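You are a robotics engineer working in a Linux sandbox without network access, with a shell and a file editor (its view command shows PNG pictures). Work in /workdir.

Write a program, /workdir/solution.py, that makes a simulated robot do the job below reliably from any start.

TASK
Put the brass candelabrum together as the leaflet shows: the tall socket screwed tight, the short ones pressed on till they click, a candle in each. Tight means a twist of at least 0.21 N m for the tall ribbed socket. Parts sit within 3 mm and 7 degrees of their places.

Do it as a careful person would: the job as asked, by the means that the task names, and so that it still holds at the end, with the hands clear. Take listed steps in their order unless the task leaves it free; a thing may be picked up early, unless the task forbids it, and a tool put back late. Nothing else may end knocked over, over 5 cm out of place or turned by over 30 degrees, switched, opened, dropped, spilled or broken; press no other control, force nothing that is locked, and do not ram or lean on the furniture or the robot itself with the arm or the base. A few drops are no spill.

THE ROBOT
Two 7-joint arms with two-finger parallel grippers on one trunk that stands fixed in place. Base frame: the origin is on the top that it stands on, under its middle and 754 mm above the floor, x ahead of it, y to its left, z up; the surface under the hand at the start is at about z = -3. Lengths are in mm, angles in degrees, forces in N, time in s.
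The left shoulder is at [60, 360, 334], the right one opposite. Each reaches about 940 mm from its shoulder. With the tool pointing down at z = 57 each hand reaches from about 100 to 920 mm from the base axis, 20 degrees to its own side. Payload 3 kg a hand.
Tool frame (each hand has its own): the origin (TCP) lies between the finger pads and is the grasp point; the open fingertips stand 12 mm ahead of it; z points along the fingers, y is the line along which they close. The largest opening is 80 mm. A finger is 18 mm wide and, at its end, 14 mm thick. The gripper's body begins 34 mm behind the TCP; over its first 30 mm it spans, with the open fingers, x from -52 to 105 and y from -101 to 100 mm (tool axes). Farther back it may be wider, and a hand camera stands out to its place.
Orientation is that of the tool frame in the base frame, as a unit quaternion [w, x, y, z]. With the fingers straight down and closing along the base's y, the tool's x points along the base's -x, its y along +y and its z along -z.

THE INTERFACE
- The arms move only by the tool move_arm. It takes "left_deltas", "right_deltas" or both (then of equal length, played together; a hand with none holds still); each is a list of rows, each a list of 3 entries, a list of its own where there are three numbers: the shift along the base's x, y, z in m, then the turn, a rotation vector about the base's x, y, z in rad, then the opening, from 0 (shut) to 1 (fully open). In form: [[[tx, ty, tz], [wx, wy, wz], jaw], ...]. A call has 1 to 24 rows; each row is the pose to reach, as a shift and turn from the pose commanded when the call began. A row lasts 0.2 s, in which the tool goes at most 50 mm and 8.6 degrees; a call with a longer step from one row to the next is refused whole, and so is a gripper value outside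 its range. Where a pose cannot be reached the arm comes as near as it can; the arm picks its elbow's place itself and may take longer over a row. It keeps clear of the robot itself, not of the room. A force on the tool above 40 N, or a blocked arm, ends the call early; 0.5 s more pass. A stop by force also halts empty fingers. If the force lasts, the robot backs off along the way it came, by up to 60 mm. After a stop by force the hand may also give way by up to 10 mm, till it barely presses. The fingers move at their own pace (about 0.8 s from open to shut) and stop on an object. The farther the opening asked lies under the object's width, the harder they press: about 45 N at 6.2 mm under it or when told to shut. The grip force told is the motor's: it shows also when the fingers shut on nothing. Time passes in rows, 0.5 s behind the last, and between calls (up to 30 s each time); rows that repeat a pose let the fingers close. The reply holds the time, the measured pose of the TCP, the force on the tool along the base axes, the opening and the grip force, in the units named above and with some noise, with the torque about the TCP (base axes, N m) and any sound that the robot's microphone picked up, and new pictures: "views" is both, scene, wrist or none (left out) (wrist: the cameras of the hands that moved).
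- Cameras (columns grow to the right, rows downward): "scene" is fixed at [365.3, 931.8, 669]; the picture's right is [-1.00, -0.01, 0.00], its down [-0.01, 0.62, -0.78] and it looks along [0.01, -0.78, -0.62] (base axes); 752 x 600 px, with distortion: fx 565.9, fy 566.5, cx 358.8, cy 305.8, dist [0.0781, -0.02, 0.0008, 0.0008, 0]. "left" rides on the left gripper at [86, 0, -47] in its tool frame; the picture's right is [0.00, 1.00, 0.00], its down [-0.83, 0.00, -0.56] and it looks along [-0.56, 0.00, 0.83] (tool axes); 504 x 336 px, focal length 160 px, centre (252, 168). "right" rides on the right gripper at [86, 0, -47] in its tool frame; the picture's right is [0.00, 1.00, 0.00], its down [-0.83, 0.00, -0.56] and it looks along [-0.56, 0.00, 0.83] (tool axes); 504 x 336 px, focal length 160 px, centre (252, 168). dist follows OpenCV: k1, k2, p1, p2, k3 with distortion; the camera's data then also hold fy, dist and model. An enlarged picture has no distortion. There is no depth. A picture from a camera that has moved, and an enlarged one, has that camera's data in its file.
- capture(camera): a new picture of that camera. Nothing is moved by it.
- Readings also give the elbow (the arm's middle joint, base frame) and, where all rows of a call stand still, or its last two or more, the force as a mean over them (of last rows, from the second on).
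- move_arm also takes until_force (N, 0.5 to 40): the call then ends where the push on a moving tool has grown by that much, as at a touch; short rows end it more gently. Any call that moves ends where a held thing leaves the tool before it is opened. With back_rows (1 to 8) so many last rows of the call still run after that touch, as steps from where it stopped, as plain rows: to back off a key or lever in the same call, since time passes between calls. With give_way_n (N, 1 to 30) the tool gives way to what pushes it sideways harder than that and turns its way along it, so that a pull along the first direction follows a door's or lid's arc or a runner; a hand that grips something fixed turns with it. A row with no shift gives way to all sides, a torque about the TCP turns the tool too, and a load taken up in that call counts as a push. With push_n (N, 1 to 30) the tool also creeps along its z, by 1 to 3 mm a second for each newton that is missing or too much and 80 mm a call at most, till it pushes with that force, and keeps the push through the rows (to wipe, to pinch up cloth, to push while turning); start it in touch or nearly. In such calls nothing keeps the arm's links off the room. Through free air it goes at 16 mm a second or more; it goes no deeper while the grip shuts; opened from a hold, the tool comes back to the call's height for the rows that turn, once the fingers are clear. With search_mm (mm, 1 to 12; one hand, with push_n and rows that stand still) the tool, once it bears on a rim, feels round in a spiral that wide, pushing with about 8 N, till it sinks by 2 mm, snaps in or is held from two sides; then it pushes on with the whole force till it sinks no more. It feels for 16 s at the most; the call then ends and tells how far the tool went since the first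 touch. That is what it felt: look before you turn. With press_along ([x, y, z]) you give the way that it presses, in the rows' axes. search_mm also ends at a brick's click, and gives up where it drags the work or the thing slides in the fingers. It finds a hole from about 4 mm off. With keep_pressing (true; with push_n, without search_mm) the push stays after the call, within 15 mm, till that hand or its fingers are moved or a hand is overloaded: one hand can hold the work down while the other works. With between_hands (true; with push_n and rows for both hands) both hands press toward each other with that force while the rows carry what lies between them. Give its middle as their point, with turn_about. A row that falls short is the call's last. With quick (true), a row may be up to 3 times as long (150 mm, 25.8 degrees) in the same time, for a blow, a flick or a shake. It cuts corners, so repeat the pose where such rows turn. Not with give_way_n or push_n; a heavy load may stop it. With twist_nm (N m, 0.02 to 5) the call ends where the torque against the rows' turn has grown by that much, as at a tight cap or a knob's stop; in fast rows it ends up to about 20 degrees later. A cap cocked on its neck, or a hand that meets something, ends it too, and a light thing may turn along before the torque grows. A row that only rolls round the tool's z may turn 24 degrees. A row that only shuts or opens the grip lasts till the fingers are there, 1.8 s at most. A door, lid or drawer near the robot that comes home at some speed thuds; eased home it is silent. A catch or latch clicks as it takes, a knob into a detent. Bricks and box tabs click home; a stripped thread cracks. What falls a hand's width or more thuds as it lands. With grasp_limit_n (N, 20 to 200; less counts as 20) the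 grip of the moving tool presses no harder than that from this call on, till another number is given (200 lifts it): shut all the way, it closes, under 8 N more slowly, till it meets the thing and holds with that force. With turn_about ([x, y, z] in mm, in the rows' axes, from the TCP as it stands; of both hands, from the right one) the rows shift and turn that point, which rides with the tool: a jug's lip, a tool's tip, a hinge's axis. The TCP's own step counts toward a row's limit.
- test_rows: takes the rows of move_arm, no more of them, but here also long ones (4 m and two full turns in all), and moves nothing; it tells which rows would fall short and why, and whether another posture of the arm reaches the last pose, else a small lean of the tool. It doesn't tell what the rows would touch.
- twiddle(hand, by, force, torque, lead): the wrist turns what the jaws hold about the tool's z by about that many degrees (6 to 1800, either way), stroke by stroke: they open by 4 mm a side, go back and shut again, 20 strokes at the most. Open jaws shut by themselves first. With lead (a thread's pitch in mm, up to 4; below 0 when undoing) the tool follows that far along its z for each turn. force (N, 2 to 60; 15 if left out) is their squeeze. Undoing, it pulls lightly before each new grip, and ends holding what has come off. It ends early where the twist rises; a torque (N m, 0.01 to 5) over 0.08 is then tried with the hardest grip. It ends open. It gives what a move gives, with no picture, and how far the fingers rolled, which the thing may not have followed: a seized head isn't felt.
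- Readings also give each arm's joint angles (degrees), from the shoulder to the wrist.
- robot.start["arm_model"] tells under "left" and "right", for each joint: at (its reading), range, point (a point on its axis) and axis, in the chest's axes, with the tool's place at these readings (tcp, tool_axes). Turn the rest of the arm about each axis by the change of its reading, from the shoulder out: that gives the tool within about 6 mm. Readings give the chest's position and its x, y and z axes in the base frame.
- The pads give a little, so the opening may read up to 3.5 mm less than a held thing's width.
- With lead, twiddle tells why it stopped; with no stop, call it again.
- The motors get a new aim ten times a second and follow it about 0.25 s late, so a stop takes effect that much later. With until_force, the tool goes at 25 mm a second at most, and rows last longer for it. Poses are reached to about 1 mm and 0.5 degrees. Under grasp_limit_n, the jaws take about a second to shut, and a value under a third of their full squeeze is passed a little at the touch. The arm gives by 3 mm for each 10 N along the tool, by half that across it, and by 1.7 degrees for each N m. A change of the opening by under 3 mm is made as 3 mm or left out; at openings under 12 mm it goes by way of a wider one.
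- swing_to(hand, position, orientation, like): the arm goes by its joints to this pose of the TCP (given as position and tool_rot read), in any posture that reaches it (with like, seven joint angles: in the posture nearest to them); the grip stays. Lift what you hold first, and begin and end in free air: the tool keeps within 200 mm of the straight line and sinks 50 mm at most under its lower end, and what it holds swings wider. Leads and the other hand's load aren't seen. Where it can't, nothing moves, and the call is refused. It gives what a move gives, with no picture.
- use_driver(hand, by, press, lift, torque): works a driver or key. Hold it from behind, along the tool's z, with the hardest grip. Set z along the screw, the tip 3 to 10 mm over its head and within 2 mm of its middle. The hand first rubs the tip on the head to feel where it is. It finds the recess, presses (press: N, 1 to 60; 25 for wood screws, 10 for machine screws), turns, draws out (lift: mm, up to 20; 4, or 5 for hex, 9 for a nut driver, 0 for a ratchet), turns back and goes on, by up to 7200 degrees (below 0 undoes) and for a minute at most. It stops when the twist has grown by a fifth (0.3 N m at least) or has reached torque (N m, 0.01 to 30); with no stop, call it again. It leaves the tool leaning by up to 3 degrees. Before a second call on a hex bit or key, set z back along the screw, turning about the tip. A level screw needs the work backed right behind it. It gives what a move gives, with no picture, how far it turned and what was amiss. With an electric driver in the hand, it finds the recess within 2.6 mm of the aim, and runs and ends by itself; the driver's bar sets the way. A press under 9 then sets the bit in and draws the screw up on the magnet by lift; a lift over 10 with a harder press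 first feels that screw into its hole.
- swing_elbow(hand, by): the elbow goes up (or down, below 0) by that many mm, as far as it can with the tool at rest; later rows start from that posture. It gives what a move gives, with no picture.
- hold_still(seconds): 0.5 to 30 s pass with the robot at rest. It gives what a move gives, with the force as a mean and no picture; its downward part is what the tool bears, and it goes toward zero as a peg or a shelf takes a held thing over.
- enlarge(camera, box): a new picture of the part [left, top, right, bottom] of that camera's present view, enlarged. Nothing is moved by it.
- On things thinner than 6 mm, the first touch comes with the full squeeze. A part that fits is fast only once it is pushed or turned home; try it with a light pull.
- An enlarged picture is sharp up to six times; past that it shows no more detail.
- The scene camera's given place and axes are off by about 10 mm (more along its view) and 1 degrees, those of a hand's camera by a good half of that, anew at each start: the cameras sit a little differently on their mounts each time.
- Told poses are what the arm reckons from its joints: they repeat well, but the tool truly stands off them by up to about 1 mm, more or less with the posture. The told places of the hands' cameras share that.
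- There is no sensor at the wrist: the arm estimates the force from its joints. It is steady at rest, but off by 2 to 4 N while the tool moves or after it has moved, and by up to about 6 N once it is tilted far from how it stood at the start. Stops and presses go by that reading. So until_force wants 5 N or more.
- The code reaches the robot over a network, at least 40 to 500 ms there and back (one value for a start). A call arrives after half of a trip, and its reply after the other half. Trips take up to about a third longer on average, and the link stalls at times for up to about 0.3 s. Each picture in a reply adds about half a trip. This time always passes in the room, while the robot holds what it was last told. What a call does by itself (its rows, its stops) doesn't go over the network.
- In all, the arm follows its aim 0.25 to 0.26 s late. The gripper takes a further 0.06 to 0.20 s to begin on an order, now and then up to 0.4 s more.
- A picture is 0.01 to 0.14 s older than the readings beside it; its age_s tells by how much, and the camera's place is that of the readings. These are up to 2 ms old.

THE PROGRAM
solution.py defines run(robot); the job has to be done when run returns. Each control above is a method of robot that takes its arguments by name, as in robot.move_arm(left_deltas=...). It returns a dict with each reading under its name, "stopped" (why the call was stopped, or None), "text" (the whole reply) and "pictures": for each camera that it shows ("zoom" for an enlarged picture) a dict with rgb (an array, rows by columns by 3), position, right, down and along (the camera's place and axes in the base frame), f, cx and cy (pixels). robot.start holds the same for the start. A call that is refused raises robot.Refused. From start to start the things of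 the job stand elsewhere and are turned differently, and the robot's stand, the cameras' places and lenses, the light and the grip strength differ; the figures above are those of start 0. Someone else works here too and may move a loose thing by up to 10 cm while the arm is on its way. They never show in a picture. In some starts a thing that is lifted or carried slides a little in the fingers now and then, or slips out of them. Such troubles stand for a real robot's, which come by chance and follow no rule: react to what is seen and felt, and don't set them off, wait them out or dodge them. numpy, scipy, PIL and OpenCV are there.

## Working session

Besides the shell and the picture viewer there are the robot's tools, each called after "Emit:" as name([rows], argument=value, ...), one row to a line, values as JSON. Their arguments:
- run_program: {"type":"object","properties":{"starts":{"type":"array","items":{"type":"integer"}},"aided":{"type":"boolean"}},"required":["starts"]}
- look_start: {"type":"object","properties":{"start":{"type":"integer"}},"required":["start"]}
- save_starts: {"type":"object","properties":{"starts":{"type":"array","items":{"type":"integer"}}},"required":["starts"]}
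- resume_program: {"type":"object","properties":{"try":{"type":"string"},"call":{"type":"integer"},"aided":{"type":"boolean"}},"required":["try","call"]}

Start 0 reads:
time_s: 0.0
left_position: [619.9, 304.4, 280.4]
left_tool_rot: [0.0, 0.0, 1.0, 0.0]
left_force: [0.0, 0.0, 0.0]
left_ft_torque: [0.0, 0.0, 0.0]
left_opening: 79.9
left_grasp_force: 0.1
left_joint angles: [4.7, 5.6, 1.0, 119.5, -0.1, 54.9, 5.8]
left_elbow: [171.9, 349.2, 640.0]
right_position: [598.9, -273.1, 282.4]
right_tool_rot: [0.001, 0.0, 1.0, 0.0]
right_force: [0.0, 0.0, 0.0]
right_ft_torque: [0.0, 0.0, 0.0]
right_opening: 79.9
right_grasp_force: 0.1
right_joint angles: [4.0, 2.7, 5.2, 122.9, -0.3, 54.3, 9.4]
right_elbow: [156.2, -346.0, 646.1]
chest position: [-0.0, -0.0, 334.0]
chest axes: [[1.0, 0.0, 0.0], [0.0, 1.0, 0.0], [0.0, 0.0, 1.0]]
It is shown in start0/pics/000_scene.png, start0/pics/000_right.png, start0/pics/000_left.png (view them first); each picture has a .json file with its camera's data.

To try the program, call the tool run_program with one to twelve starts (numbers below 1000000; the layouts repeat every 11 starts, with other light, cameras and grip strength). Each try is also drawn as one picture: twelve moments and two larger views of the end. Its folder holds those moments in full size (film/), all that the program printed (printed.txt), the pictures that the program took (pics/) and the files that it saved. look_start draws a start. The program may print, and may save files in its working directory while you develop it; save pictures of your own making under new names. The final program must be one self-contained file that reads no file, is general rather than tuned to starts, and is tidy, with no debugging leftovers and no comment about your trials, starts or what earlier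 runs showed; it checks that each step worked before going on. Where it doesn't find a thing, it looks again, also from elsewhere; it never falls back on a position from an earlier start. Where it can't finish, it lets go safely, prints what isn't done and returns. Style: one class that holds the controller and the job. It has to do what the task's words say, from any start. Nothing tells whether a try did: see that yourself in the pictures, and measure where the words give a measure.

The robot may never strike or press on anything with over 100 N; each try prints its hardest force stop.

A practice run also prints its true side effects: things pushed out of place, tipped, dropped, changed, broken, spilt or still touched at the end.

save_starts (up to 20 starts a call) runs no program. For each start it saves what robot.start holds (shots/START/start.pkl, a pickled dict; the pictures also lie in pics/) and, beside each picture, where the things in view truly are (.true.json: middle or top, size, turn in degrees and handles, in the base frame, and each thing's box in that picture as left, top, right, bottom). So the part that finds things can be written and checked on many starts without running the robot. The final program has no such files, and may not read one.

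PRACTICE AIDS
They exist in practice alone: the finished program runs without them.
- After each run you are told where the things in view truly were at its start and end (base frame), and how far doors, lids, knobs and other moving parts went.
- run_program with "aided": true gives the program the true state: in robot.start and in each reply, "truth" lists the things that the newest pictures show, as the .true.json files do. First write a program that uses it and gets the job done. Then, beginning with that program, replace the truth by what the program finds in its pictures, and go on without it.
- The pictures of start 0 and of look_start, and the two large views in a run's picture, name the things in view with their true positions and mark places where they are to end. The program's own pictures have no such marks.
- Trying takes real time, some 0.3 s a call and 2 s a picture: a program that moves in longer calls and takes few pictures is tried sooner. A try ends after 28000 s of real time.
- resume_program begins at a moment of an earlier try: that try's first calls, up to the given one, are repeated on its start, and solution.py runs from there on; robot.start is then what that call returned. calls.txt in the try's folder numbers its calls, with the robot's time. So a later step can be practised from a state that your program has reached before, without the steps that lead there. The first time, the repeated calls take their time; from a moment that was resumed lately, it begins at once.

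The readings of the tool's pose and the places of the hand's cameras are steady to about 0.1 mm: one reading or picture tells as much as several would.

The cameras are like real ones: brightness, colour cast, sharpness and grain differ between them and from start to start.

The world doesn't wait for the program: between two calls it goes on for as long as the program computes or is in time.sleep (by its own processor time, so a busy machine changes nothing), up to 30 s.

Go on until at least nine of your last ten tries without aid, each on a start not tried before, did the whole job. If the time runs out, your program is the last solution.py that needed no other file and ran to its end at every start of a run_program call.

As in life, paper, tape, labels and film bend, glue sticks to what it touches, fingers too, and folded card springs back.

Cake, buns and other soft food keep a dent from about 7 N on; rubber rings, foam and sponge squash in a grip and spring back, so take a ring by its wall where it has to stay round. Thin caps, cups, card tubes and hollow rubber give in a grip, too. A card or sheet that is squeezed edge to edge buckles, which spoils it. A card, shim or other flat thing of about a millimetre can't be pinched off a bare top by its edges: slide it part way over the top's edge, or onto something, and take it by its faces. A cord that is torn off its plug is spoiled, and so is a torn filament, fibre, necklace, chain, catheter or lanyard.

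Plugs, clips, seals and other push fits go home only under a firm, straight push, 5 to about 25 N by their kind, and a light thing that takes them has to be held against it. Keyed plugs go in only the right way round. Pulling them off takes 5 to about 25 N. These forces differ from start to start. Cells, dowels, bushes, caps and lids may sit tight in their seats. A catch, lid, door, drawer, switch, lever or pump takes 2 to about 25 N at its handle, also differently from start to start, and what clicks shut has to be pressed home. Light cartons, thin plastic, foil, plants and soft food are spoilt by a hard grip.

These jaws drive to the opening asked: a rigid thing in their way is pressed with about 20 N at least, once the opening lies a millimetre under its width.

```bash
cd /workdir; ls -laR . | head -50; cat start0/pics/*.json; nproc; free -g
```

```text
.:
total 16
drwxr-xr-x  4 agent agent 4096 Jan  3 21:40 .
drwxr-xr-x 22 root  root  4096 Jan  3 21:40 ..
drwxr-xr-x  2 agent agent 4096 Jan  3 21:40 pics
drwxr-xr-x  3 agent agent 4096 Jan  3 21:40 start0

./pics:
total 8
drwxr-xr-x 2 agent agent 4096 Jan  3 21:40 .
drwxr-xr-x 4 agent agent 4096 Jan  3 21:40 ..

./start0:
total 12
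drwxr-xr-x 3 agent agent 4096 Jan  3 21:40 .
drwxr-xr-x 4 agent agent 4096 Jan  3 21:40 ..
drwxr-xr-x 2 agent agent 4096 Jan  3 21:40 pics

./start0/pics:
total 1096
drwxr-xr-x 2 agent agent   4096 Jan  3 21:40 .
drwxr-xr-x 3 agent agent   4096 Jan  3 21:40 ..
-rw-r--r-- 1 agent agent    190 Jan  1  1970 000_left.json
-rw-r--r-- 1 agent agent 228807 Jan  1  1970 000_left.png
-rw-r--r-- 1 agent agent    191 Jan  1  1970 000_right.json
-rw-r--r-- 1 agent agent 240248 Jan  1  1970 000_right.png
-rw-r--r-- 1 agent agent    268 Jan  1  1970 000_scene.json
-rw-r--r-- 1 agent agent 630456 Jan  1  1970 000_scene.png
{"position": [534.0, 304.2, 327.0], "right": [0.0008, 1.0, 0.0017], "down": [0.8264, -0.0016, 0.563], "along": [0.563, 0.0009, -0.8264], "f": 160.3, "cx": 252.0, "cy": 168.0, "age_s": 0.055}{"position": [513.2, -272.1, 330.0], "right": [0.0015, 1.0, 0.0014], "down": [0.8258, -0.0019, 0.564], "along": [0.564, 0.0003, -0.8258], "f": 160.3, "cx": 252.0, "cy": 168.0, "age_s": 0.049}{"position": [365.3, 931.8, 669.0], "right": [-1.0, -0.0087, 0.0], "down": [-0.0054, 0.6236, -0.7818], "along": [0.0068, -0.7817, -0.6236], "f": 565.9, "cx": 358.8, "cy": 305.8, "fy": 566.5, "dist": [0.0781, -0.02, 0.0008, 0.0008, 0], "model": "radial", "age_s": 0.07}2
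               total        used        free      shared  buff/cache   available
Mem:               3           0           3           0           0           3
Swap:              0           0           0
```

View /workdir/start0/pics/000_scene.png

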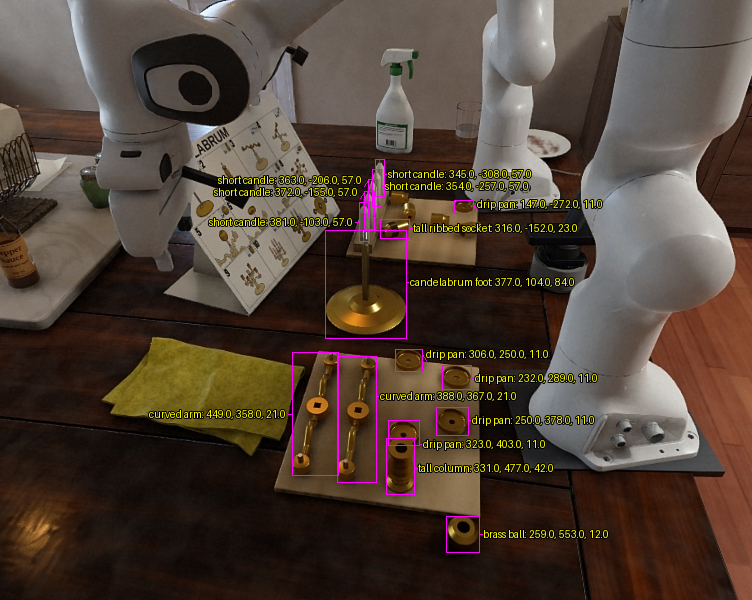

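View /workdir/start0/pics/000_right.png

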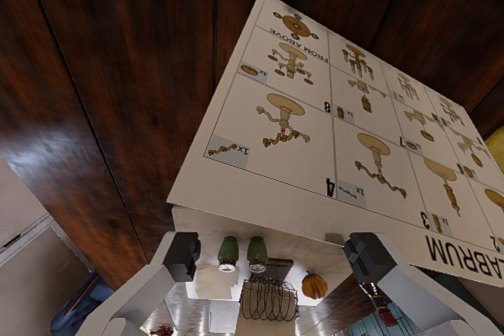

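View /workdir/start0/pics/000_left.png

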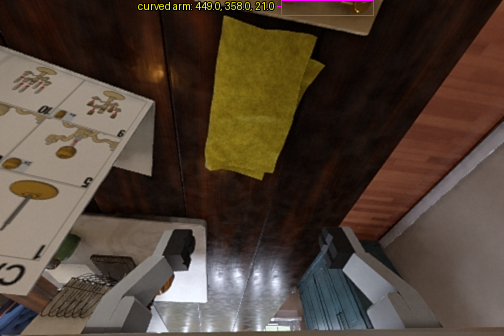

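Emit:
save_starts(starts=[0,1,2,3,4,5,6,7,8,9,10,11,12,13,14,15,16,17,18,19])

```text
shots/0: start.pkl, pics/000_scene.true.json, pics/000_right.true.json, pics/000_left.true.json
shots/1: start.pkl, pics/000_scene.true.json, pics/000_right.true.json, pics/000_left.true.json
shots/2: start.pkl, pics/000_scene.true.json, pics/000_right.true.json, pics/000_left.true.json
shots/3: start.pkl, pics/000_scene.true.json, pics/000_right.true.json, pics/000_left.true.json
shots/4: start.pkl, pics/000_scene.true.json, pics/000_right.true.json, pics/000_left.true.json
shots/5: start.pkl, pics/000_scene.true.json, pics/000_right.true.json, pics/000_left.true.json
shots/6: start.pkl, pics/000_scene.true.json, pics/000_right.true.json, pics/000_left.true.json
shots/7: start.pkl, pics/000_scene.true.json, pics/000_right.true.json, pics/000_left.true.json
shots/8: start.pkl, pics/000_scene.true.json, pics/000_right.true.json, pics/000_left.true.json
shots/9: start.pkl, pics/000_scene.true.json, pics/000_right.true.json, pics/000_left.true.json
shots/10: start.pkl, pics/000_scene.true.json, pics/000_right.true.json, pics/000_left.true.json
shots/11: start.pkl, pics/000_scene.true.json, pics/000_right.true.json, pics/000_left.true.json
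shots/12: start.pkl, pics/000_scene.true.json, pics/000_right.true.json, pics/000_left.true.json
shots/13: start.pkl, pics/000_scene.true.json, pics/000_right.true.json, pics/000_left.true.json
shots/14: start.pkl, pics/000_scene.true.json, pics/000_right.true.json, pics/000_left.true.json
shots/15: start.pkl, pics/000_scene.true.json, pics/000_right.true.json, pics/000_left.true.json
shots/16: start.pkl, pics/000_scene.true.json, pics/000_right.true.json, pics/000_left.true.json
shots/17: start.pkl, pics/000_scene.true.json, pics/000_right.true.json, pics/000_left.true.json
shots/18: start.pkl, pics/000_scene.true.json, pics/000_right.true.json, pics/000_left.true.json
shots/19: start.pkl, pics/000_scene.true.json, pics/000_right.true.json, pics/000_left.true.json
```

```bash
cd /workdir; ls shots/0 shots/0/pics; cat shots/0/pics/000_scene.true.json; echo; cat shots/0/pics/000_right.true.json; python3 -c "
import pickle
d=pickle.load(open('shots/0/start.pkl','rb'))
for k,v in d.items():
    if k!='pictures': print(k,v)
for c,p in d['pictures'].items():
    print(c,{k:v for k,v in p.items() if k!='rgb'})
"; python3 -c "import cv2,scipy,numpy,sys;print(cv2.__version__,scipy.__version__,numpy.__version__,sys.version)"; pip list 2>/dev/null
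```

```text
shots/0:
pics
start.pkl

shots/0/pics:
000_left.json
000_left.png
000_left.true.json
000_right.json
000_right.png
000_right.true.json
000_scene.json
000_scene.png
000_scene.true.json
{"time_s": 0.0, "things": [{"name": "candelabrum foot", "centre": [377.0, 104.0, 84.0], "size": [150.0, 150.0, 175.0], "yaw": -19.0, "tilt": 0, "foot_top_z": [-3.0, 172.0], "box": [325, 230, 406, 338]}, {"name": "tall column", "centre": [331.0, 477.0, 42.0], "size": [38.0, 36.0, 70.0], "yaw": -99.0, "tilt": 0, "foot_top_z": [7.0, 77.0], "box": [386, 438, 414, 494]}, {"name": "brass ball", "centre": [259.0, 553.0, 12.0], "size": [37.0, 35.0, 30.0], "yaw": -135.0, "tilt": 0, "foot_top_z": [-3.0, 27.0], "box": [446, 516, 479, 552]}, {"name": "curved arm", "centre": [449.0, 358.0, 21.0], "size": [224.0, 32.0, 30.0], "yaw": -99.0, "tilt": 0, "foot_top_z": [7.0, 36.0], "box": [292, 352, 338, 475]}, {"name": "curved arm", "centre": [388.0, 367.0, 21.0], "size": [224.0, 32.0, 30.0], "yaw": -99.0, "tilt": 0, "foot_top_z": [7.0, 36.0], "box": [337, 356, 376, 482]}, {"name": "drip pan", "centre": [232.0, 289.0, 11.0], "size": [44.0, 44.0, 9.0], "yaw": 140.0, "tilt": 0, "foot_top_z": [7.0, 16.0], "box": [442, 365, 471, 389]}, {"name": "short candle", "centre": [381.0, -103.0, 57.0], "size": [21.0, 21.0, 100.0], "yaw": -100.0, "tilt": 0, "foot_top_z": [7.0, 107.0], "box": [359, 202, 369, 241]}, {"name": "drip pan", "centre": [323.0, 403.0, 11.0], "size": [44.0, 44.0, 9.0], "yaw": -89.0, "tilt": 0, "foot_top_z": [7.0, 16.0], "box": [388, 420, 419, 445]}, {"name": "short candle", "centre": [372.0, -155.0, 57.0], "size": [21.0, 21.0, 100.0], "yaw": -100.0, "tilt": 0, "foot_top_z": [7.0, 107.0], "box": [364, 191, 374, 229]}, {"name": "drip pan", "centre": [250.0, 378.0, 11.0], "size": [44.0, 44.0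, 9.0], "yaw": -99.0, "tilt": 0, "foot_top_z": [7.0, 16.0], "box": [436, 407, 468, 435]}, {"name": "short candle", "centre": [363.0, -206.0, 57.0], "size": [21.0, 21.0, 100.0], "yaw": -100.0, "tilt": 0, "foot_top_z": [7.0, 107.0], "box": [368, 179, 377, 217]}, {"name": "drip pan", "centre": [306.0, 250.0, 11.0], "size": [44.0, 44.0, 9.0], "yaw": -82.0, "tilt": 0, "foot_top_z": [7.0, 16.0], "box": [395, 349, 422, 371]}, {"name": "short candle", "centre": [354.0, -257.0, 57.0], "size": [21.0, 21.0, 100.0], "yaw": -100.0, "tilt": 0, "foot_top_z": [7.0, 107.0], "box": [372, 169, 381, 206]}, {"name": "drip pan", "centre": [147.0, -272.0, 11.0], "size": [44.0, 44.0, 9.0], "yaw": -179.0, "tilt": 0, "foot_top_z": [7.0, 16.0], "box": [454, 200, 473, 213]}, {"name": "short candle", "centre": [345.0, -308.0, 57.0], "size": [21.0, 21.0, 100.0], "yaw": -100.0, "tilt": 0, "foot_top_z": [7.0, 107.0], "box": [375, 159, 384, 196]}, {"name": "tall ribbed socket", "centre": [316.0, -152.0, 23.0], "size": [33.0, 33.0, 56.0], "yaw": -151.0, "tilt": 90, "foot_top_z": [7.0, 40.0], "box": [380, 219, 409, 238]}]}
{"time_s": 0.0, "things": [{"name": "candelabrum foot", "centre": [377.0, 104.0, 84.0], "size": [150.0, 150.0, 175.0], "yaw": -19.0, "tilt": 0, "foot_top_z": [-3.0, 172.0]}, {"name": "tall column", "centre": [331.0, 477.0, 42.0], "size": [38.0, 36.0, 70.0], "yaw": -99.0, "tilt": 0, "foot_top_z": [7.0, 77.0]}, {"name": "brass ball", "centre": [259.0, 553.0, 12.0], "size": [37.0, 35.0, 30.0], "yaw": -135.0, "tilt": 0, "foot_top_z": [-3.0, 27.0]}, {"name": "curved arm", "centre": [449.0, 358.0, 21.0], "size": [224.0, 32.0, 30.0], "yaw": -99.0, "tilt": 0, "foot_top_z": [7.0, 36.0]}, {"name": "curved arm", "centre": [388.0, 367.0, 21.0], "size": [224.0, 32.0, 30.0], "yaw": -99.0, "tilt": 0,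 "foot_top_z": [7.0, 36.0]}, {"name": "drip pan", "centre": [232.0, 289.0, 11.0], "size": [44.0, 44.0, 9.0], "yaw": 140.0, "tilt": 0, "foot_top_z": [7.0, 16.0]}, {"name": "short candle", "centre": [381.0, -103.0, 57.0], "size": [21.0, 21.0, 100.0], "yaw": -100.0, "tilt": 0, "foot_top_z": [7.0, 107.0]}, {"name": "drip pan", "centre": [323.0, 403.0, 11.0], "size": [44.0, 44.0, 9.0], "yaw": -89.0, "tilt": 0, "foot_top_z": [7.0, 16.0]}, {"name": "short candle", "centre": [372.0, -155.0, 57.0], "size": [21.0, 21.0, 100.0], "yaw": -100.0, "tilt": 0, "foot_top_z": [7.0, 107.0]}, {"name": "drip pan", "centre": [250.0, 378.0, 11.0], "size": [44.0, 44.0, 9.0], "yaw": -99.0, "tilt": 0, "foot_top_z": [7.0, 16.0]}, {"name": "short candle", "centre": [363.0, -206.0, 57.0], "size": [21.0, 21.0, 100.0], "yaw": -100.0, "tilt": 0, "foot_top_z": [7.0, 107.0]}, {"name": "drip pan", "centre": [306.0, 250.0, 11.0], "size": [44.0, 44.0, 9.0], "yaw": -82.0, "tilt": 0, "foot_top_z": [7.0, 16.0]}, {"name": "short candle", "centre": [354.0, -257.0, 57.0], "size": [21.0, 21.0, 100.0], "yaw": -100.0, "tilt": 0, "foot_top_z": [7.0, 107.0]}, {"name": "drip pan", "centre": [147.0, -272.0, 11.0], "size": [44.0, 44.0, 9.0], "yaw": -179.0, "tilt": 0, "foot_top_z": [7.0, 16.0]}, {"name": "short candle", "centre": [345.0, -308.0, 57.0], "size": [21.0, 21.0, 100.0], "yaw": -100.0, "tilt": 0, "foot_top_z": [7.0, 107.0]}, {"name": "tall ribbed socket", "centre": [316.0, -152.0, 23.0], "size": [33.0, 33.0, 56.0], "yaw": -151.0, "tilt": 90, "foot_top_z": [7.0, 40.0]}]}stopped None
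text time_s: 0.0
left_position: [619.9, 304.4, 280.4]
left_tool_rot: [0.0, 0.0, 1.0, 0.0]
left_force: [0.0, 0.0, 0.0]
left_ft_torque: [0.0, 0.0, 0.0]
left_opening: 79.9
left_grasp_force: 0.1
left_joint angles: [4.7, 5.6, 1.0, 119.5, -0.1, 54.9, 5.8]
left_elbow: [171.9, 349.2, 640.0]
right_position: [598.9, -273.1, 282.4]
right_tool_rot: [0.001, 0.0, 1.0, 0.0]
right_force: [0.0, 0.0, 0.0]
right_ft_torque: [0.0, 0.0, 0.0]
right_opening: 79.9
right_grasp_force: 0.1
right_joint angles: [4.0, 2.7, 5.2, 122.9, -0.3, 54.3, 9.4]
right_elbow: [156.2, -346.0, 646.1]
chest position: [-0.0, -0.0, 334.0]
chest axes: [[1.0, 0.0, 0.0], [0.0, 1.0, 0.0], [0.0, 0.0, 1.0]]
time_s 0.0
left_position [619.9, 304.4, 280.4]
left_tool_rot [0.0, 0.0, 1.0, 0.0]
left_force [0.0, 0.0, 0.0]
left_ft_torque [0.0, 0.0, 0.0]
left_opening 79.9
left_grasp_force 0.1
left_joint angles [4.7, 5.6, 1.0, 119.5, -0.1, 54.9, 5.8]
left_elbow [171.9, 349.2, 640.0]
right_position [598.9, -273.1, 282.4]
right_tool_rot [0.001, 0.0, 1.0, 0.0]
right_force [0.0, 0.0, 0.0]
right_ft_torque [0.0, 0.0, 0.0]
right_opening 79.9
right_grasp_force 0.1
right_joint angles [4.0, 2.7, 5.2, 122.9, -0.3, 54.3, 9.4]
right_elbow [156.2, -346.0, 646.1]
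chest position [-0.0, -0.0, 334.0]
chest axes [[1.0, 0.0, 0.0], [0.0, 1.0, 0.0], [0.0, 0.0, 1.0]]
arm_model {'left': {'at': [4.68, 5.6, 1.02, 119.46, -0.14, 54.94, 5.78], 'range': [[-164.0, 164.0], [-99.0, 99.0], [-164.0, 164.0], [6.0, 174.0], [-164.0, 164.0], [-33.0, 179.0], [-209.0, 119.0]], 'point': [[60.0, 360.0, 0.0], [60.0, 360.0, 0.0], [90.7, 357.5, 314.5], [172.4, 349.3, 306.5], [532.3, 313.2, 153.4], [532.3, 313.2, 153.4], [619.9, 304.4, 46.4]], 'axis': [[0.0, 0.0, -1.0], [0.0816, 0.9967, 0.0], [-0.0972, 0.008, -0.9952], [0.0992, 0.9951, -0.0017], [-0.8144, 0.0822, 0.5744], [0.1006, 0.9949, 0.0002], [0.0, -0.0002, 1.0]], 'slides': [False, False, False, False, False, False, False], 'tcp': [619.9, 304.4, -53.6], 'tool_axes': [[-1.0, -0.0001, 0.0], [-0.0001, 1.0, 0.0002], [0.0, 0.0002, -1.0]]}, 'right': {'at': [4.0, 2.68, 5.22, 122.91, -0.28, 54.33, 9.42], 'range': [[-164.0, 164.0], [-99.0, 99.0], [-164.0, 164.0], [6.0, 174.0], [-164.0, 164.0], [-33.0, 179.0], [-209.0, 119.0]], 'point': [[60.0, -360.0, 0.0], [60.0, -360.0, 0.0], [74.8, -359.0, 315.7], [156.1, -345.8, 311.8], [511.6, -287.4, 155.5], [511.6, -287.4, 155.5], [598.6, -273.0, 48.6]], 'axis': [[0.0, 0.0, 1.0], [-0.0698, 0.9976, 0.0], [0.0467, 0.0033, 0.9989], [-0.1602, 0.9871, 0.0043], [0.8024, 0.1327, -0.5819], [-0.163, 0.9866, 0.0002], [0.0014, 0.0005, -1.0]], 'slides': [False, False, False, False, False, False, False], 'tcp': [598.8, -272.9, -51.4], 'tool_axes': [[-1.0, 0.0007, -0.0014], [0.0007, 1.0, 0.0005], [0.0014, 0.0005, -1.0]]}}
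scene {'position': array([365.3, 931.8, 669. ]), 'right': array([-1.    , -0.0087,  0.    ]), 'down': array([-0.0054,  0.6236, -0.7818]), 'along': array([ 0.0068, -0.7817, -0.6236]), 'f': 565.9, 'cx': 358.8, 'cy': 305.8, 'fy': 566.5, 'dist': array([ 0.0781, -0.02  ,  0.0008,  0.0008,  0.    ]), 'model': 'radial', 'age_s': 0.07}
right {'position': array([ 513.2, -272.1,  330. ]), 'right': array([0.0015, 1.    , 0.0014]), 'down': array([ 0.8258, -0.0019,  0.564 ]), 'along': array([ 5.640e-01,  3.000e-04, -8.258e-01]), 'f': 160.3, 'cx': 252.0, 'cy': 168.0, 'age_s': 0.049}
left {'position': array([534. , 304.2, 327. ]), 'right': array([8.0e-04, 1.0e+00, 1.7e-03]), 'down': array([ 0.8264, -0.0016,  0.563 ]), 'along': array([ 0.563 ,  0.0009, -0.8264]), 'f': 160.3, 'cx': 252.0, 'cy': 168.0, 'age_s': 0.055}
4.12.0 1.16.1 2.3.5 3.13.15 (main, Aug  5 2026, 12:25:43) [GCC 15.3.0]
```

```bash
cd /workdir; mkdir -p v; python3 -c "
from PIL import Image
for g in range(3):
    W=Image.new('RGB',(752*2,600*2))
    for i in range(4):
        W.paste(Image.open(f'shots/{g*4+i}/pics/000_scene.png'),(752*(i%2),600*(i//2)))
    W.save(f'v/sc{g}.png')
"
```

```text
(no output)
```

View /workdir/v/sc0.png

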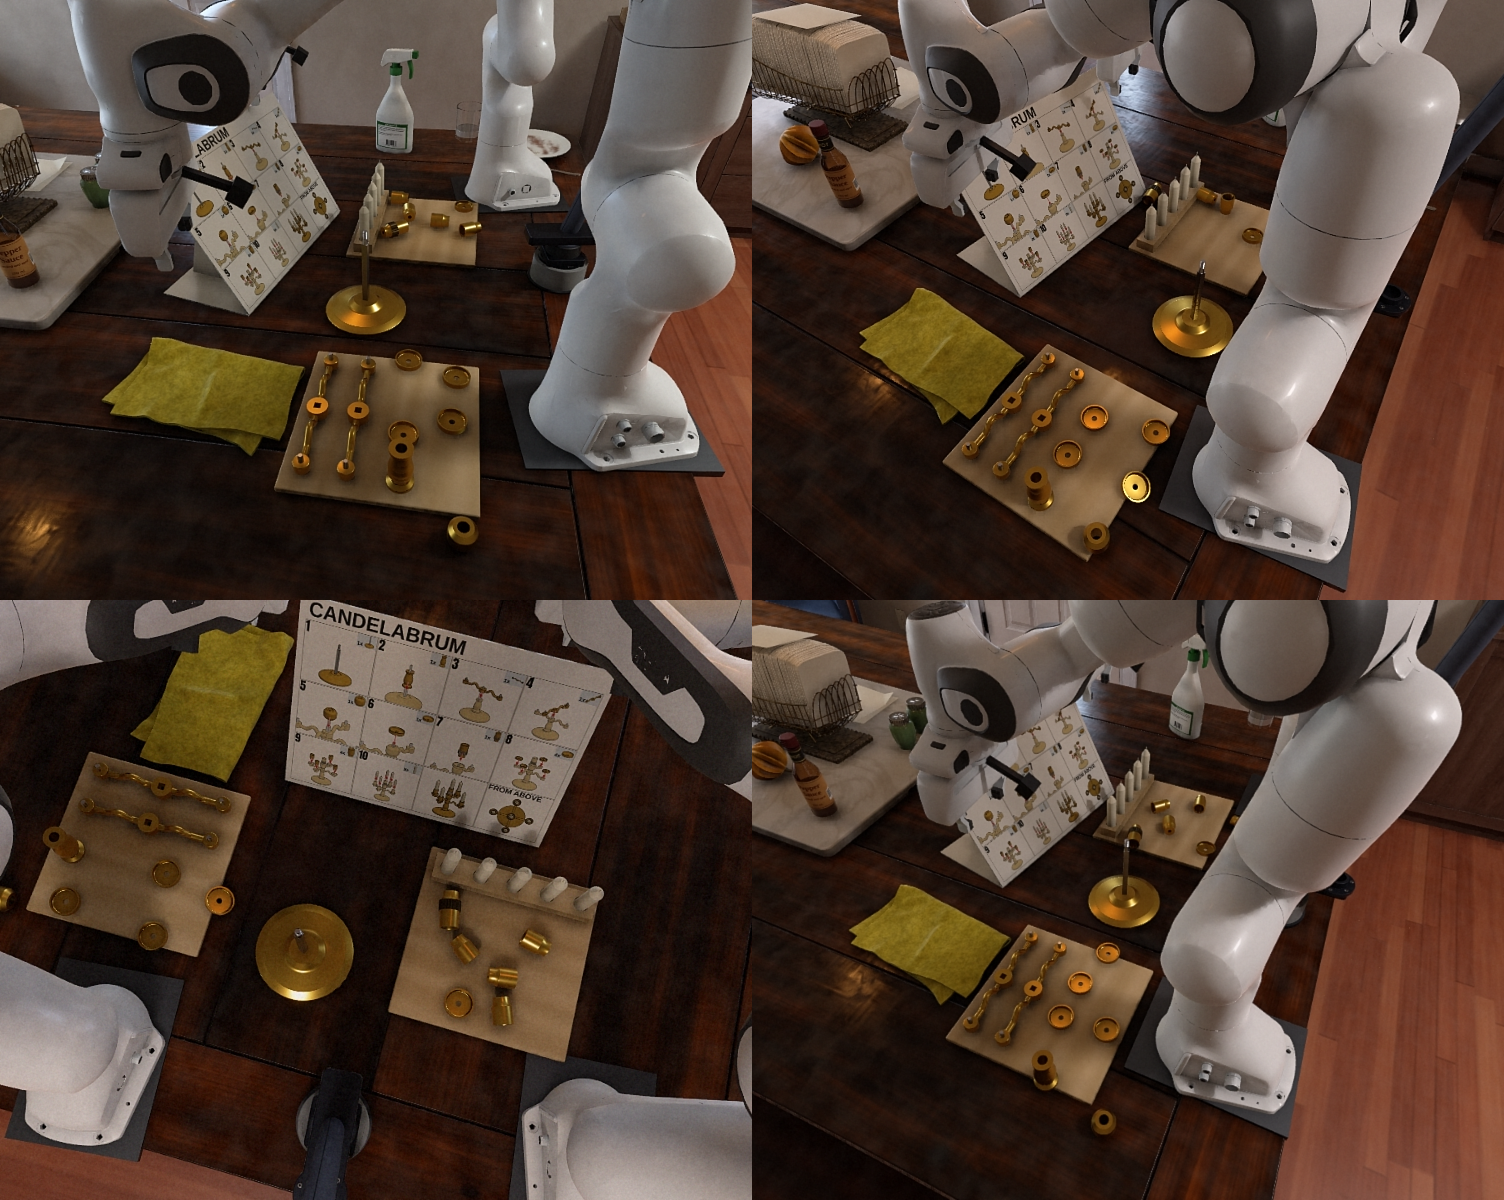

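View /workdir/v/sc1.png

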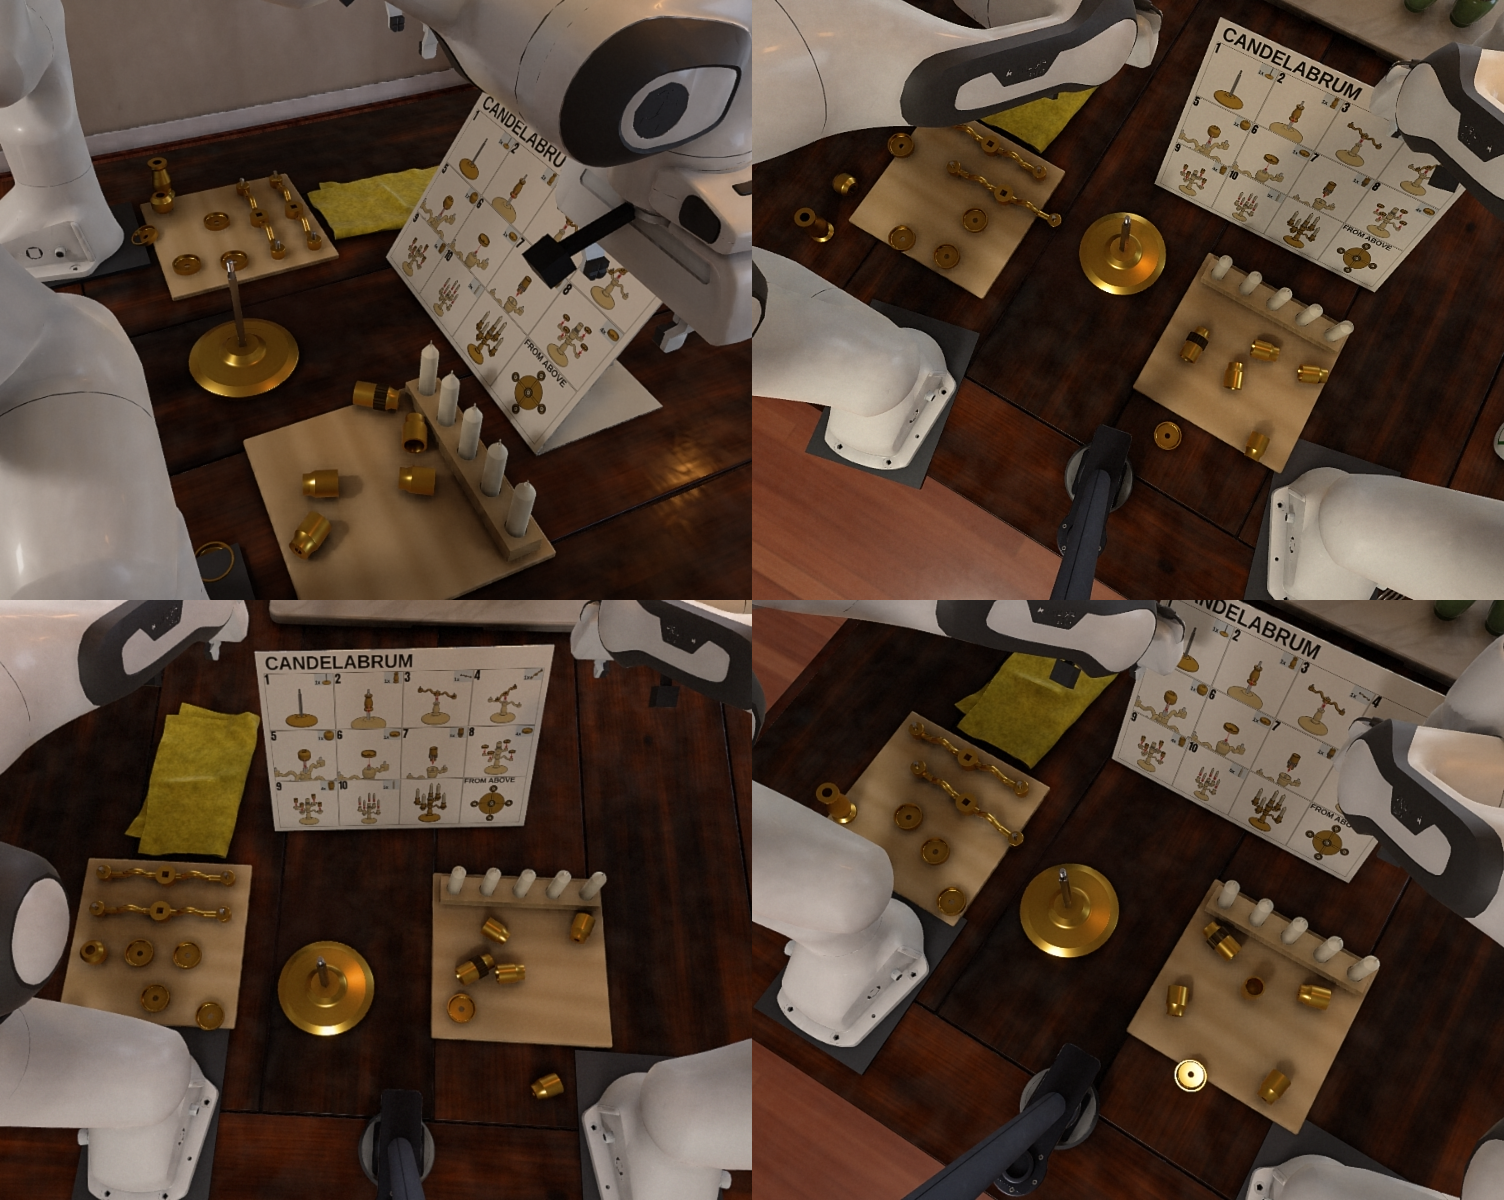

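View /workdir/v/sc2.png

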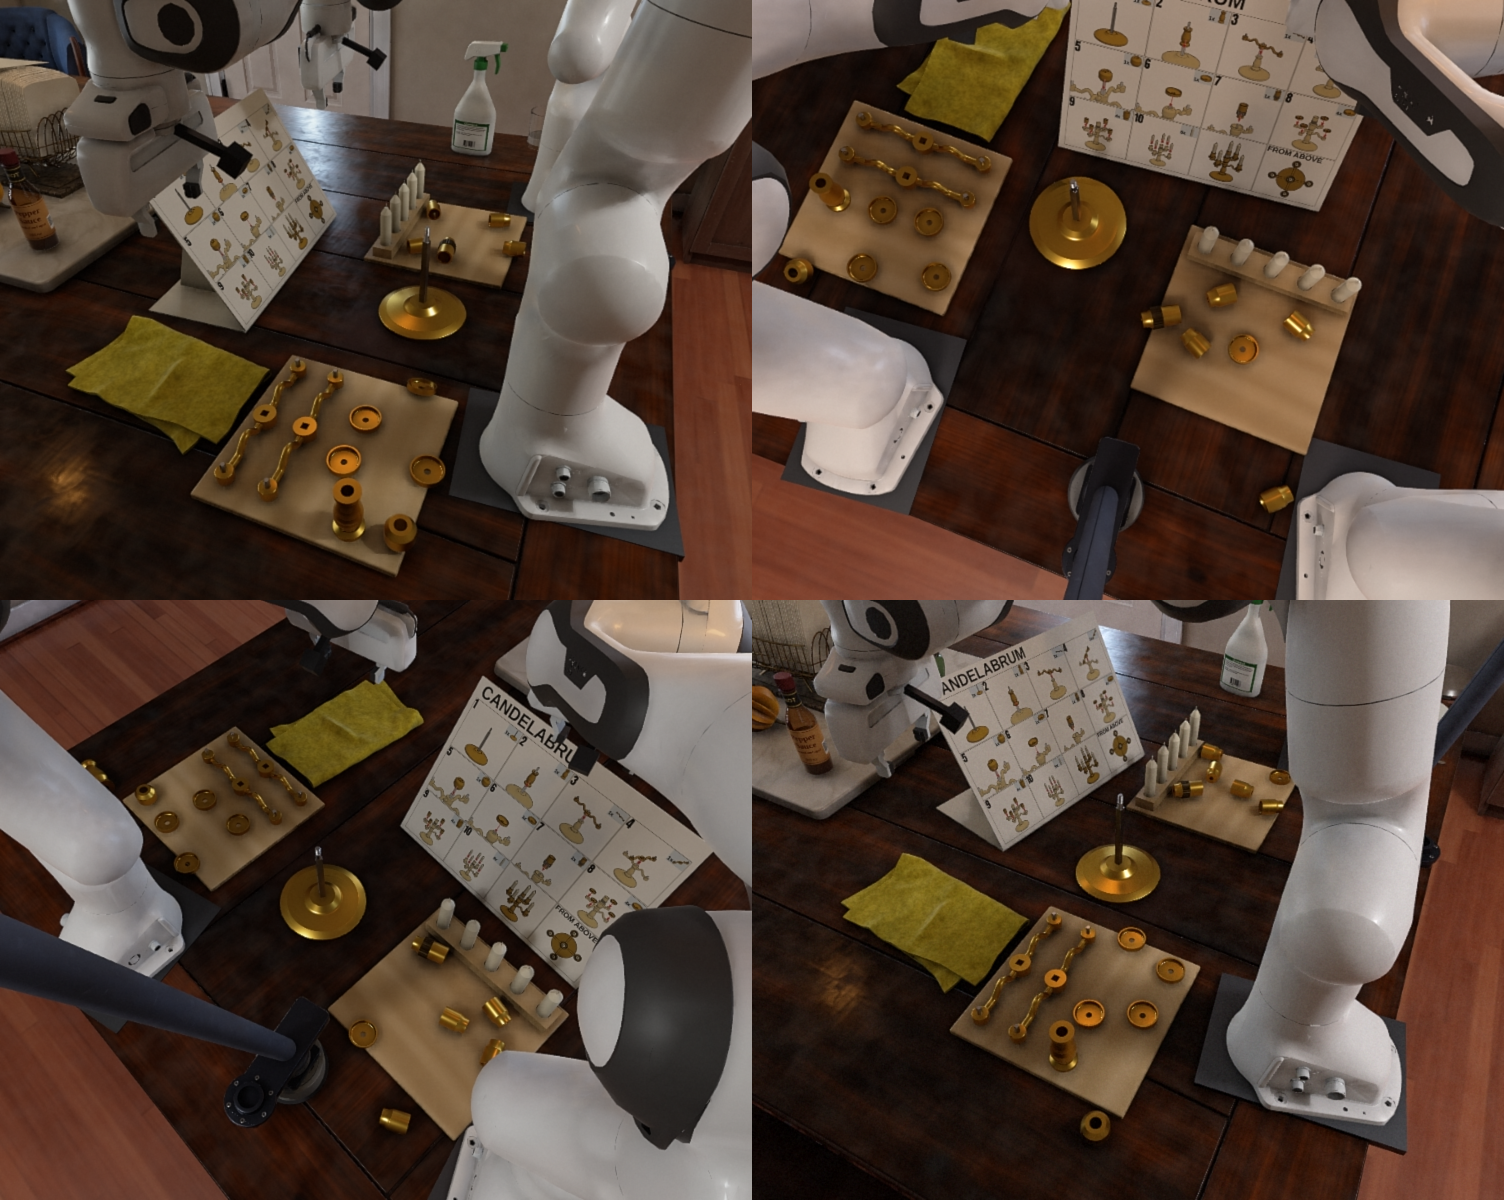

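```bash
cd /workdir; python3 -c "
import json,pickle
for s in range(13):
    d=pickle.load(open(f'shots/{s}/start.pkl','rb'))
    print('==',s,d['pictures']['scene']['position'],d['pictures']['scene']['along'],d['left_position'],d['right_position'])
    T=json.load(open(f'shots/{s}/pics/000_scene.true.json'))['things']
    g={}
    for t in T: g.setdefault(t['name'],[]).append(t)
    for n,l in g.items():
        print('  ',n,[int(x) for x in l[0]['size']],' '.join('(%d,%d,%d|%d,%d)'%(*t['centre'],t['yaw'],t['tilt']) for t in l))
"
```

```text
== 0 [365.3 931.8 669. ] [ 0.0068 -0.7817 -0.6236] [619.9, 304.4, 280.4] [598.9, -273.1, 282.4]
   candelabrum foot [150, 150, 175] (377,104,84|-19,0)
   tall column [38, 36, 70] (331,477,42|-99,0)
   brass ball [37, 35, 30] (259,553,12|-135,0)
   curved arm [224, 32, 30] (449,358,21|-99,0) (388,367,21|-99,0)
   drip pan [44, 44, 9] (232,289,11|140,0) (323,403,11|-89,0) (250,378,11|-99,0) (306,250,11|-82,0) (147,-272,11|-179,0)
   short candle [21, 21, 100] (381,-103,57|-100,0) (372,-155,57|-100,0) (363,-206,57|-100,0) (354,-257,57|-100,0) (345,-308,57|-100,0)
   tall ribbed socket [33, 33, 56] (316,-152,23|-151,90)
== 1 [ 95.4 763.5 796.9] [ 0.2566 -0.5989 -0.7586] [568.6, 201.1, 278.4] [502.9, -246.1, 265.2]
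   candelabrum foot [150, 150, 175] (217,102,83|-35,0)
   tall column [38, 36, 70] (321,506,40|-99,0)
   brass ball [37, 35, 30] (221,529,20|-105,0)
   curved arm [224, 32, 30] (439,387,20|-99,0) (378,396,20|-99,0)
   drip pan [44, 44, 9] (315,432,10|-99,0) (303,358,10|-99,0) (199,437,8|-33,24) (202,342,10|159,0) (175,-181,10|-61,0)
   short candle [21, 21, 100] (371,-75,55|-98,0) (364,-126,55|-98,0) (357,-178,55|-98,0) (350,-229,55|-98,0) (343,-281,55|-98,0)
   tall ribbed socket [33, 33, 56] (424,-234,11|-1,90)
== 2 [  70.4   -3.1 1058.5] [ 0.22    0.0423 -0.9746] [611.8, 274.5, 257.5] [597.0, -208.7, 350.4]
   candelabrum foot [150, 150, 175] (234,93,83|156,0)
   tall column [38, 36, 70] (319,476,41|-95,0)
   brass ball [37, 35, 30] (226,554,13|176,90)
   curved arm [224, 32, 30] (445,365,20|-95,0) (384,370,20|-95,0)
   drip pan [44, 44, 9] (213,322,10|-122,0) (312,326,10|-95,0) (240,463,10|169,0) (286,237,8|-147,22) (201,-150,10|73,0)
   short candle [21, 21, 100] (401,-99,56|-95,0) (397,-151,56|-95,0) (392,-202,56|-95,0) (388,-254,56|-95,0) (383,-306,56|-95,0)
   tall ribbed socket [33, 33, 56] (337,-113,22|-173,90)
== 3 [ 38.5 784.1 788.3] [ 0.2665 -0.6146 -0.7424] [492.0, 259.9, 281.7] [512.1, -226.6, 265.1]
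   candelabrum foot [150, 150, 175] (296,114,80|-159,0)
   tall column [38, 36, 70] (262,520,37|156,0)
   brass ball [37, 35, 30] (151,545,7|-168,0)
   curved arm [224, 32, 30] (419,389,17|-91,0) (357,390,17|-91,0)
   drip pan [44, 44, 9] (290,416,7|-91,0) (289,341,7|-91,0) (208,406,7|-90,0) (270,259,7|-5,0) (185,-103,7|39,0)
   short candle [21, 21, 100] (409,-76,52|-91,0) (409,-128,52|-91,0) (408,-180,52|-91,0) (407,-232,52|-91,0) (407,-284,52|-91,0)
   tall ribbed socket [33, 33, 56] (345,-65,19|104,90)
== 4 [ 124.6 -687.5  718.7] [ 0.2735  0.6946 -0.6654] [545.7, 151.5, 345.6] [502.8, -358.0, 315.2]
   candelabrum foot [150, 150, 175] (239,5,81|-3,0)
   tall column [38, 36, 70] (217,455,28|132,0)
   brass ball [37, 35, 30] (206,398,18|-90,0)
   curved arm [224, 32, 30] (412,299,18|-90,0) (350,299,18|-90,0)
   drip pan [44, 44, 9] (281,323,8|-90,0) (280,207,8|74,0) (163,330,5|140,20) (209,226,8|60,0) (128,-272,-2|-15,0)
   short candle [21, 21, 100] (433,-164,53|-90,0) (433,-216,53|-90,0) (433,-268,53|-90,0) (433,-320,53|-90,0) (433,-372,53|-90,0)
   tall ribbed socket [33, 33, 56] (372,-146,20|145,90)
== 5 [  20.7   15.2 1061.4] [ 0.2283  0.0773 -0.9705] [490.9, 195.6, 333.4] [550.7, -276.0, 282.6]
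   candelabrum foot [150, 150, 175] (365,78,85|157,0)
   tall column [38, 36, 70] (241,575,32|125,0)
   brass ball [37, 35, 30] (328,565,15|-15,90)
   curved arm [224, 32, 30] (477,358,22|-102,0) (398,304,22|80,0)
   drip pan [44, 44, 9] (428,506,12|-110,0) (339,337,12|-102,0) (269,440,12|44,0) (263,359,12|39,0) (95,-85,2|19,0)
   short candle [21, 21, 100] (374,-86,57|-102,0) (363,-137,57|-102,0) (352,-188,57|-102,0) (342,-239,57|-102,0) (331,-289,57|-102,0)
   tall ribbed socket [33, 33, 56] (248,-84,24|166,90)
== 6 [ -23.6   43.2 1077.5] [ 0.3281  0.0231 -0.9444] [579.2, 321.6, 343.3] [623.7, -284.1, 283.4]
   candelabrum foot [150, 150, 175] (230,119,83|-118,0)
   brass ball [37, 35, 30] (261,482,20|-38,0)
   curved arm [224, 32, 30] (397,392,20|-89,0) (335,391,20|-89,0)
   drip pan [44, 44, 9] (267,415,10|-89,0) (267,340,10|-89,0) (197,379,10|-89,0) (174,292,10|-154,0) (207,-91,10|-89,0)
   short candle [21, 21, 100] (397,-74,55|-89,0) (398,-126,55|-89,0) (399,-178,55|-89,0) (399,-230,55|-89,0) (400,-282,55|-89,0)
   tall ribbed socket [33, 33, 56] (268,-110,22|121,90)
   short socket [30, 30, 40] (330,-142,20|-125,90)
== 7 [  12.6  -72.2 1009. ] [ 0.2626  0.1546 -0.9524] [512.2, 227.2, 243.8] [499.1, -192.0, 244.0]
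   candelabrum foot [150, 150, 175] (250,138,81|114,0)
   tall column [38, 36, 70] (206,523,39|-27,0)
   curved arm [224, 32, 30] (380,407,18|-91,0) (314,365,18|-97,0)
   drip pan [44, 44, 9] (250,433,8|-91,0) (224,364,8|86,0) (169,296,8|149,0) (129,-135,6|-19,23)
   short candle [21, 21, 100] (371,-59,54|-91,0) (370,-111,54|-91,0) (370,-163,54|-91,0) (369,-215,54|-91,0) (369,-267,54|-91,0)
   tall ribbed socket [33, 33, 56] (317,-82,20|-106,90)
   short socket [30, 30, 40] (275,-153,24|-91,0) (312,-231,19|99,90)
== 8 [130.4 888.9 620.8] [ 0.2333 -0.7651 -0.6002] [524.8, 363.1, 306.8] [514.0, -169.4, 270.2]
   candelabrum foot [150, 150, 175] (263,109,86|-109,0)
   tall column [38, 36, 70] (262,530,44|55,0)
   brass ball [37, 35, 30] (202,529,24|-2,0)
   curved arm [224, 32, 30] (422,411,24|-96,0) (360,417,24|-96,0)
   drip pan [44, 44, 9] (295,449,13|-96,0) (288,374,13|-96,0) (189,433,13|-10,0) (226,291,12|-50,24)
   short candle [21, 21, 100] (371,-52,59|-96,0) (366,-104,59|-96,0) (360,-156,59|-96,0) (355,-207,59|-96,0) (350,-259,59|-96,0)
   tall ribbed socket [33, 33, 56] (253,-68,25|89,90)
   short socket [30, 30, 40] (310,-72,24|-148,90)
== 9 [  52.2   13.8 1071.1] [ 0.2011  0.0569 -0.9779] [554.2, 300.4, 255.9] [535.4, -146.3, 349.3]
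   candelabrum foot [150, 150, 175] (379,152,85|178,0)
   tall column [38, 36, 70] (311,516,42|-103,0)
   brass ball [37, 35, 30] (188,529,16|119,26)
   curved arm [224, 32, 30] (435,418,22|-95,0) (373,424,22|-95,0)
   drip pan [44, 44, 9] (314,444,12|-160,0) (315,371,12|78,0) (219,443,12|26,0) (236,333,12|142,0) (254,-139,12|-123,0)
   short candle [21, 21, 100] (386,-46,57|-95,0) (381,-98,57|-95,0) (377,-149,57|-95,0) (372,-201,57|-95,0) (367,-253,57|-95,0)
   tall ribbed socket [33, 33, 56] (266,-9,24|-154,90)
== 10 [-138.9 -200.4  949.3] [ 0.4034  0.2545 -0.8789] [500.0, 210.9, 298.2] [484.9, -169.4, 349.0]
   candelabrum foot [150, 150, 175] (261,119,86|51,0)
   tall column [38, 36, 70] (250,626,15|-28,93)
   brass ball [37, 35, 30] (265,515,23|-104,0)
   curved arm [224, 32, 30] (440,369,23|-104,0) (380,384,23|-104,0)
   drip pan [44, 44, 9] (320,424,13|-104,0) (308,338,13|-171,0) (243,451,13|39,0) (193,362,13|15,0) (97,-66,13|-85,0)
   short candle [21, 21, 100] (323,-82,58|-104,0) (310,-133,58|-104,0) (298,-183,58|-104,0) (285,-234,58|-104,0) (273,-284,58|-104,0)
   tall ribbed socket [33, 33, 56] (272,-86,25|-85,90)
== 11 [155.5 851.5 738. ] [ 0.2245 -0.6464 -0.7292] [660.5, 229.5, 259.7] [608.8, -331.7, 336.3]
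   candelabrum foot [150, 150, 175] (377,104,80|-19,0)
   tall column [38, 36, 70] (331,477,37|-99,0)
   brass ball [37, 35, 30] (259,553,7|-135,0)
   curved arm [224, 32, 30] (449,358,17|-99,0) (388,367,17|-99,0)
   drip pan [44, 44, 9] (232,289,7|140,0) (323,403,7|-89,0) (250,378,7|-99,0) (306,250,7|-82,0) (147,-272,7|-179,0)
   short candle [21, 21, 100] (381,-103,52|-100,0) (372,-155,52|-100,0) (363,-206,52|-100,0) (354,-257,52|-100,0) (345,-308,52|-100,0)
   tall ribbed socket [33, 33, 56] (316,-152,19|-151,90)
== 12 [ 93.2 876.1 658.3] [ 0.2853 -0.7288 -0.6225] [588.7, 220.0, 278.1] [510.9, -255.6, 294.4]
   candelabrum foot [150, 150, 175] (217,102,85|-35,0)
   tall column [38, 36, 70] (321,506,43|-99,0)
   brass ball [37, 35, 30] (221,529,23|-105,0)
   curved arm [224, 32, 30] (439,387,23|-99,0) (378,396,23|-99,0)
   drip pan [44, 44, 9] (315,432,12|-99,0) (303,358,12|-99,0) (199,437,11|-33,24) (202,342,12|159,0) (175,-181,12|-61,0)
   short candle [21, 21, 100] (371,-75,58|-98,0) (364,-126,58|-98,0) (357,-178,58|-98,0) (350,-229,58|-98,0) (343,-281,58|-98,0)
   tall ribbed socket [33, 33, 56] (424,-234,14|-1,90)
```

```bash
cd /workdir; cat > solution.py <<'E'
import numpy as np, json, time
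from PIL import Image
def run(robot):
    print(json.dumps(robot.start.get('truth')))
    print([a for a in dir(robot) if not a.startswith('_')])
    boxes={'lf':[250,40,560,235],'l1':[255,65,410,185],'l2':[400,65,555,185],'l3':[260,120,410,235],'l4':[395,120,545,235],
      'arm':[85,255,245,335],'foot':[270,335,385,440],'sock':[440,305,540,425],'cand':[430,255,615,320],'pan':[70,330,210,420]}
    for k,b in boxes.items():
        t=time.time()
        r=robot.enlarge(camera='scene',box=b)
        p=r['pictures']['zoom']
        print(k,p['rgb'].shape,{a:v for a,v in p.items() if a!='rgb'},time.time()-t)
        Image.fromarray(p['rgb']).save(f'z_{k}.png')
    print(r['text']); print(r.keys())
E
```

```text
(no output)
```

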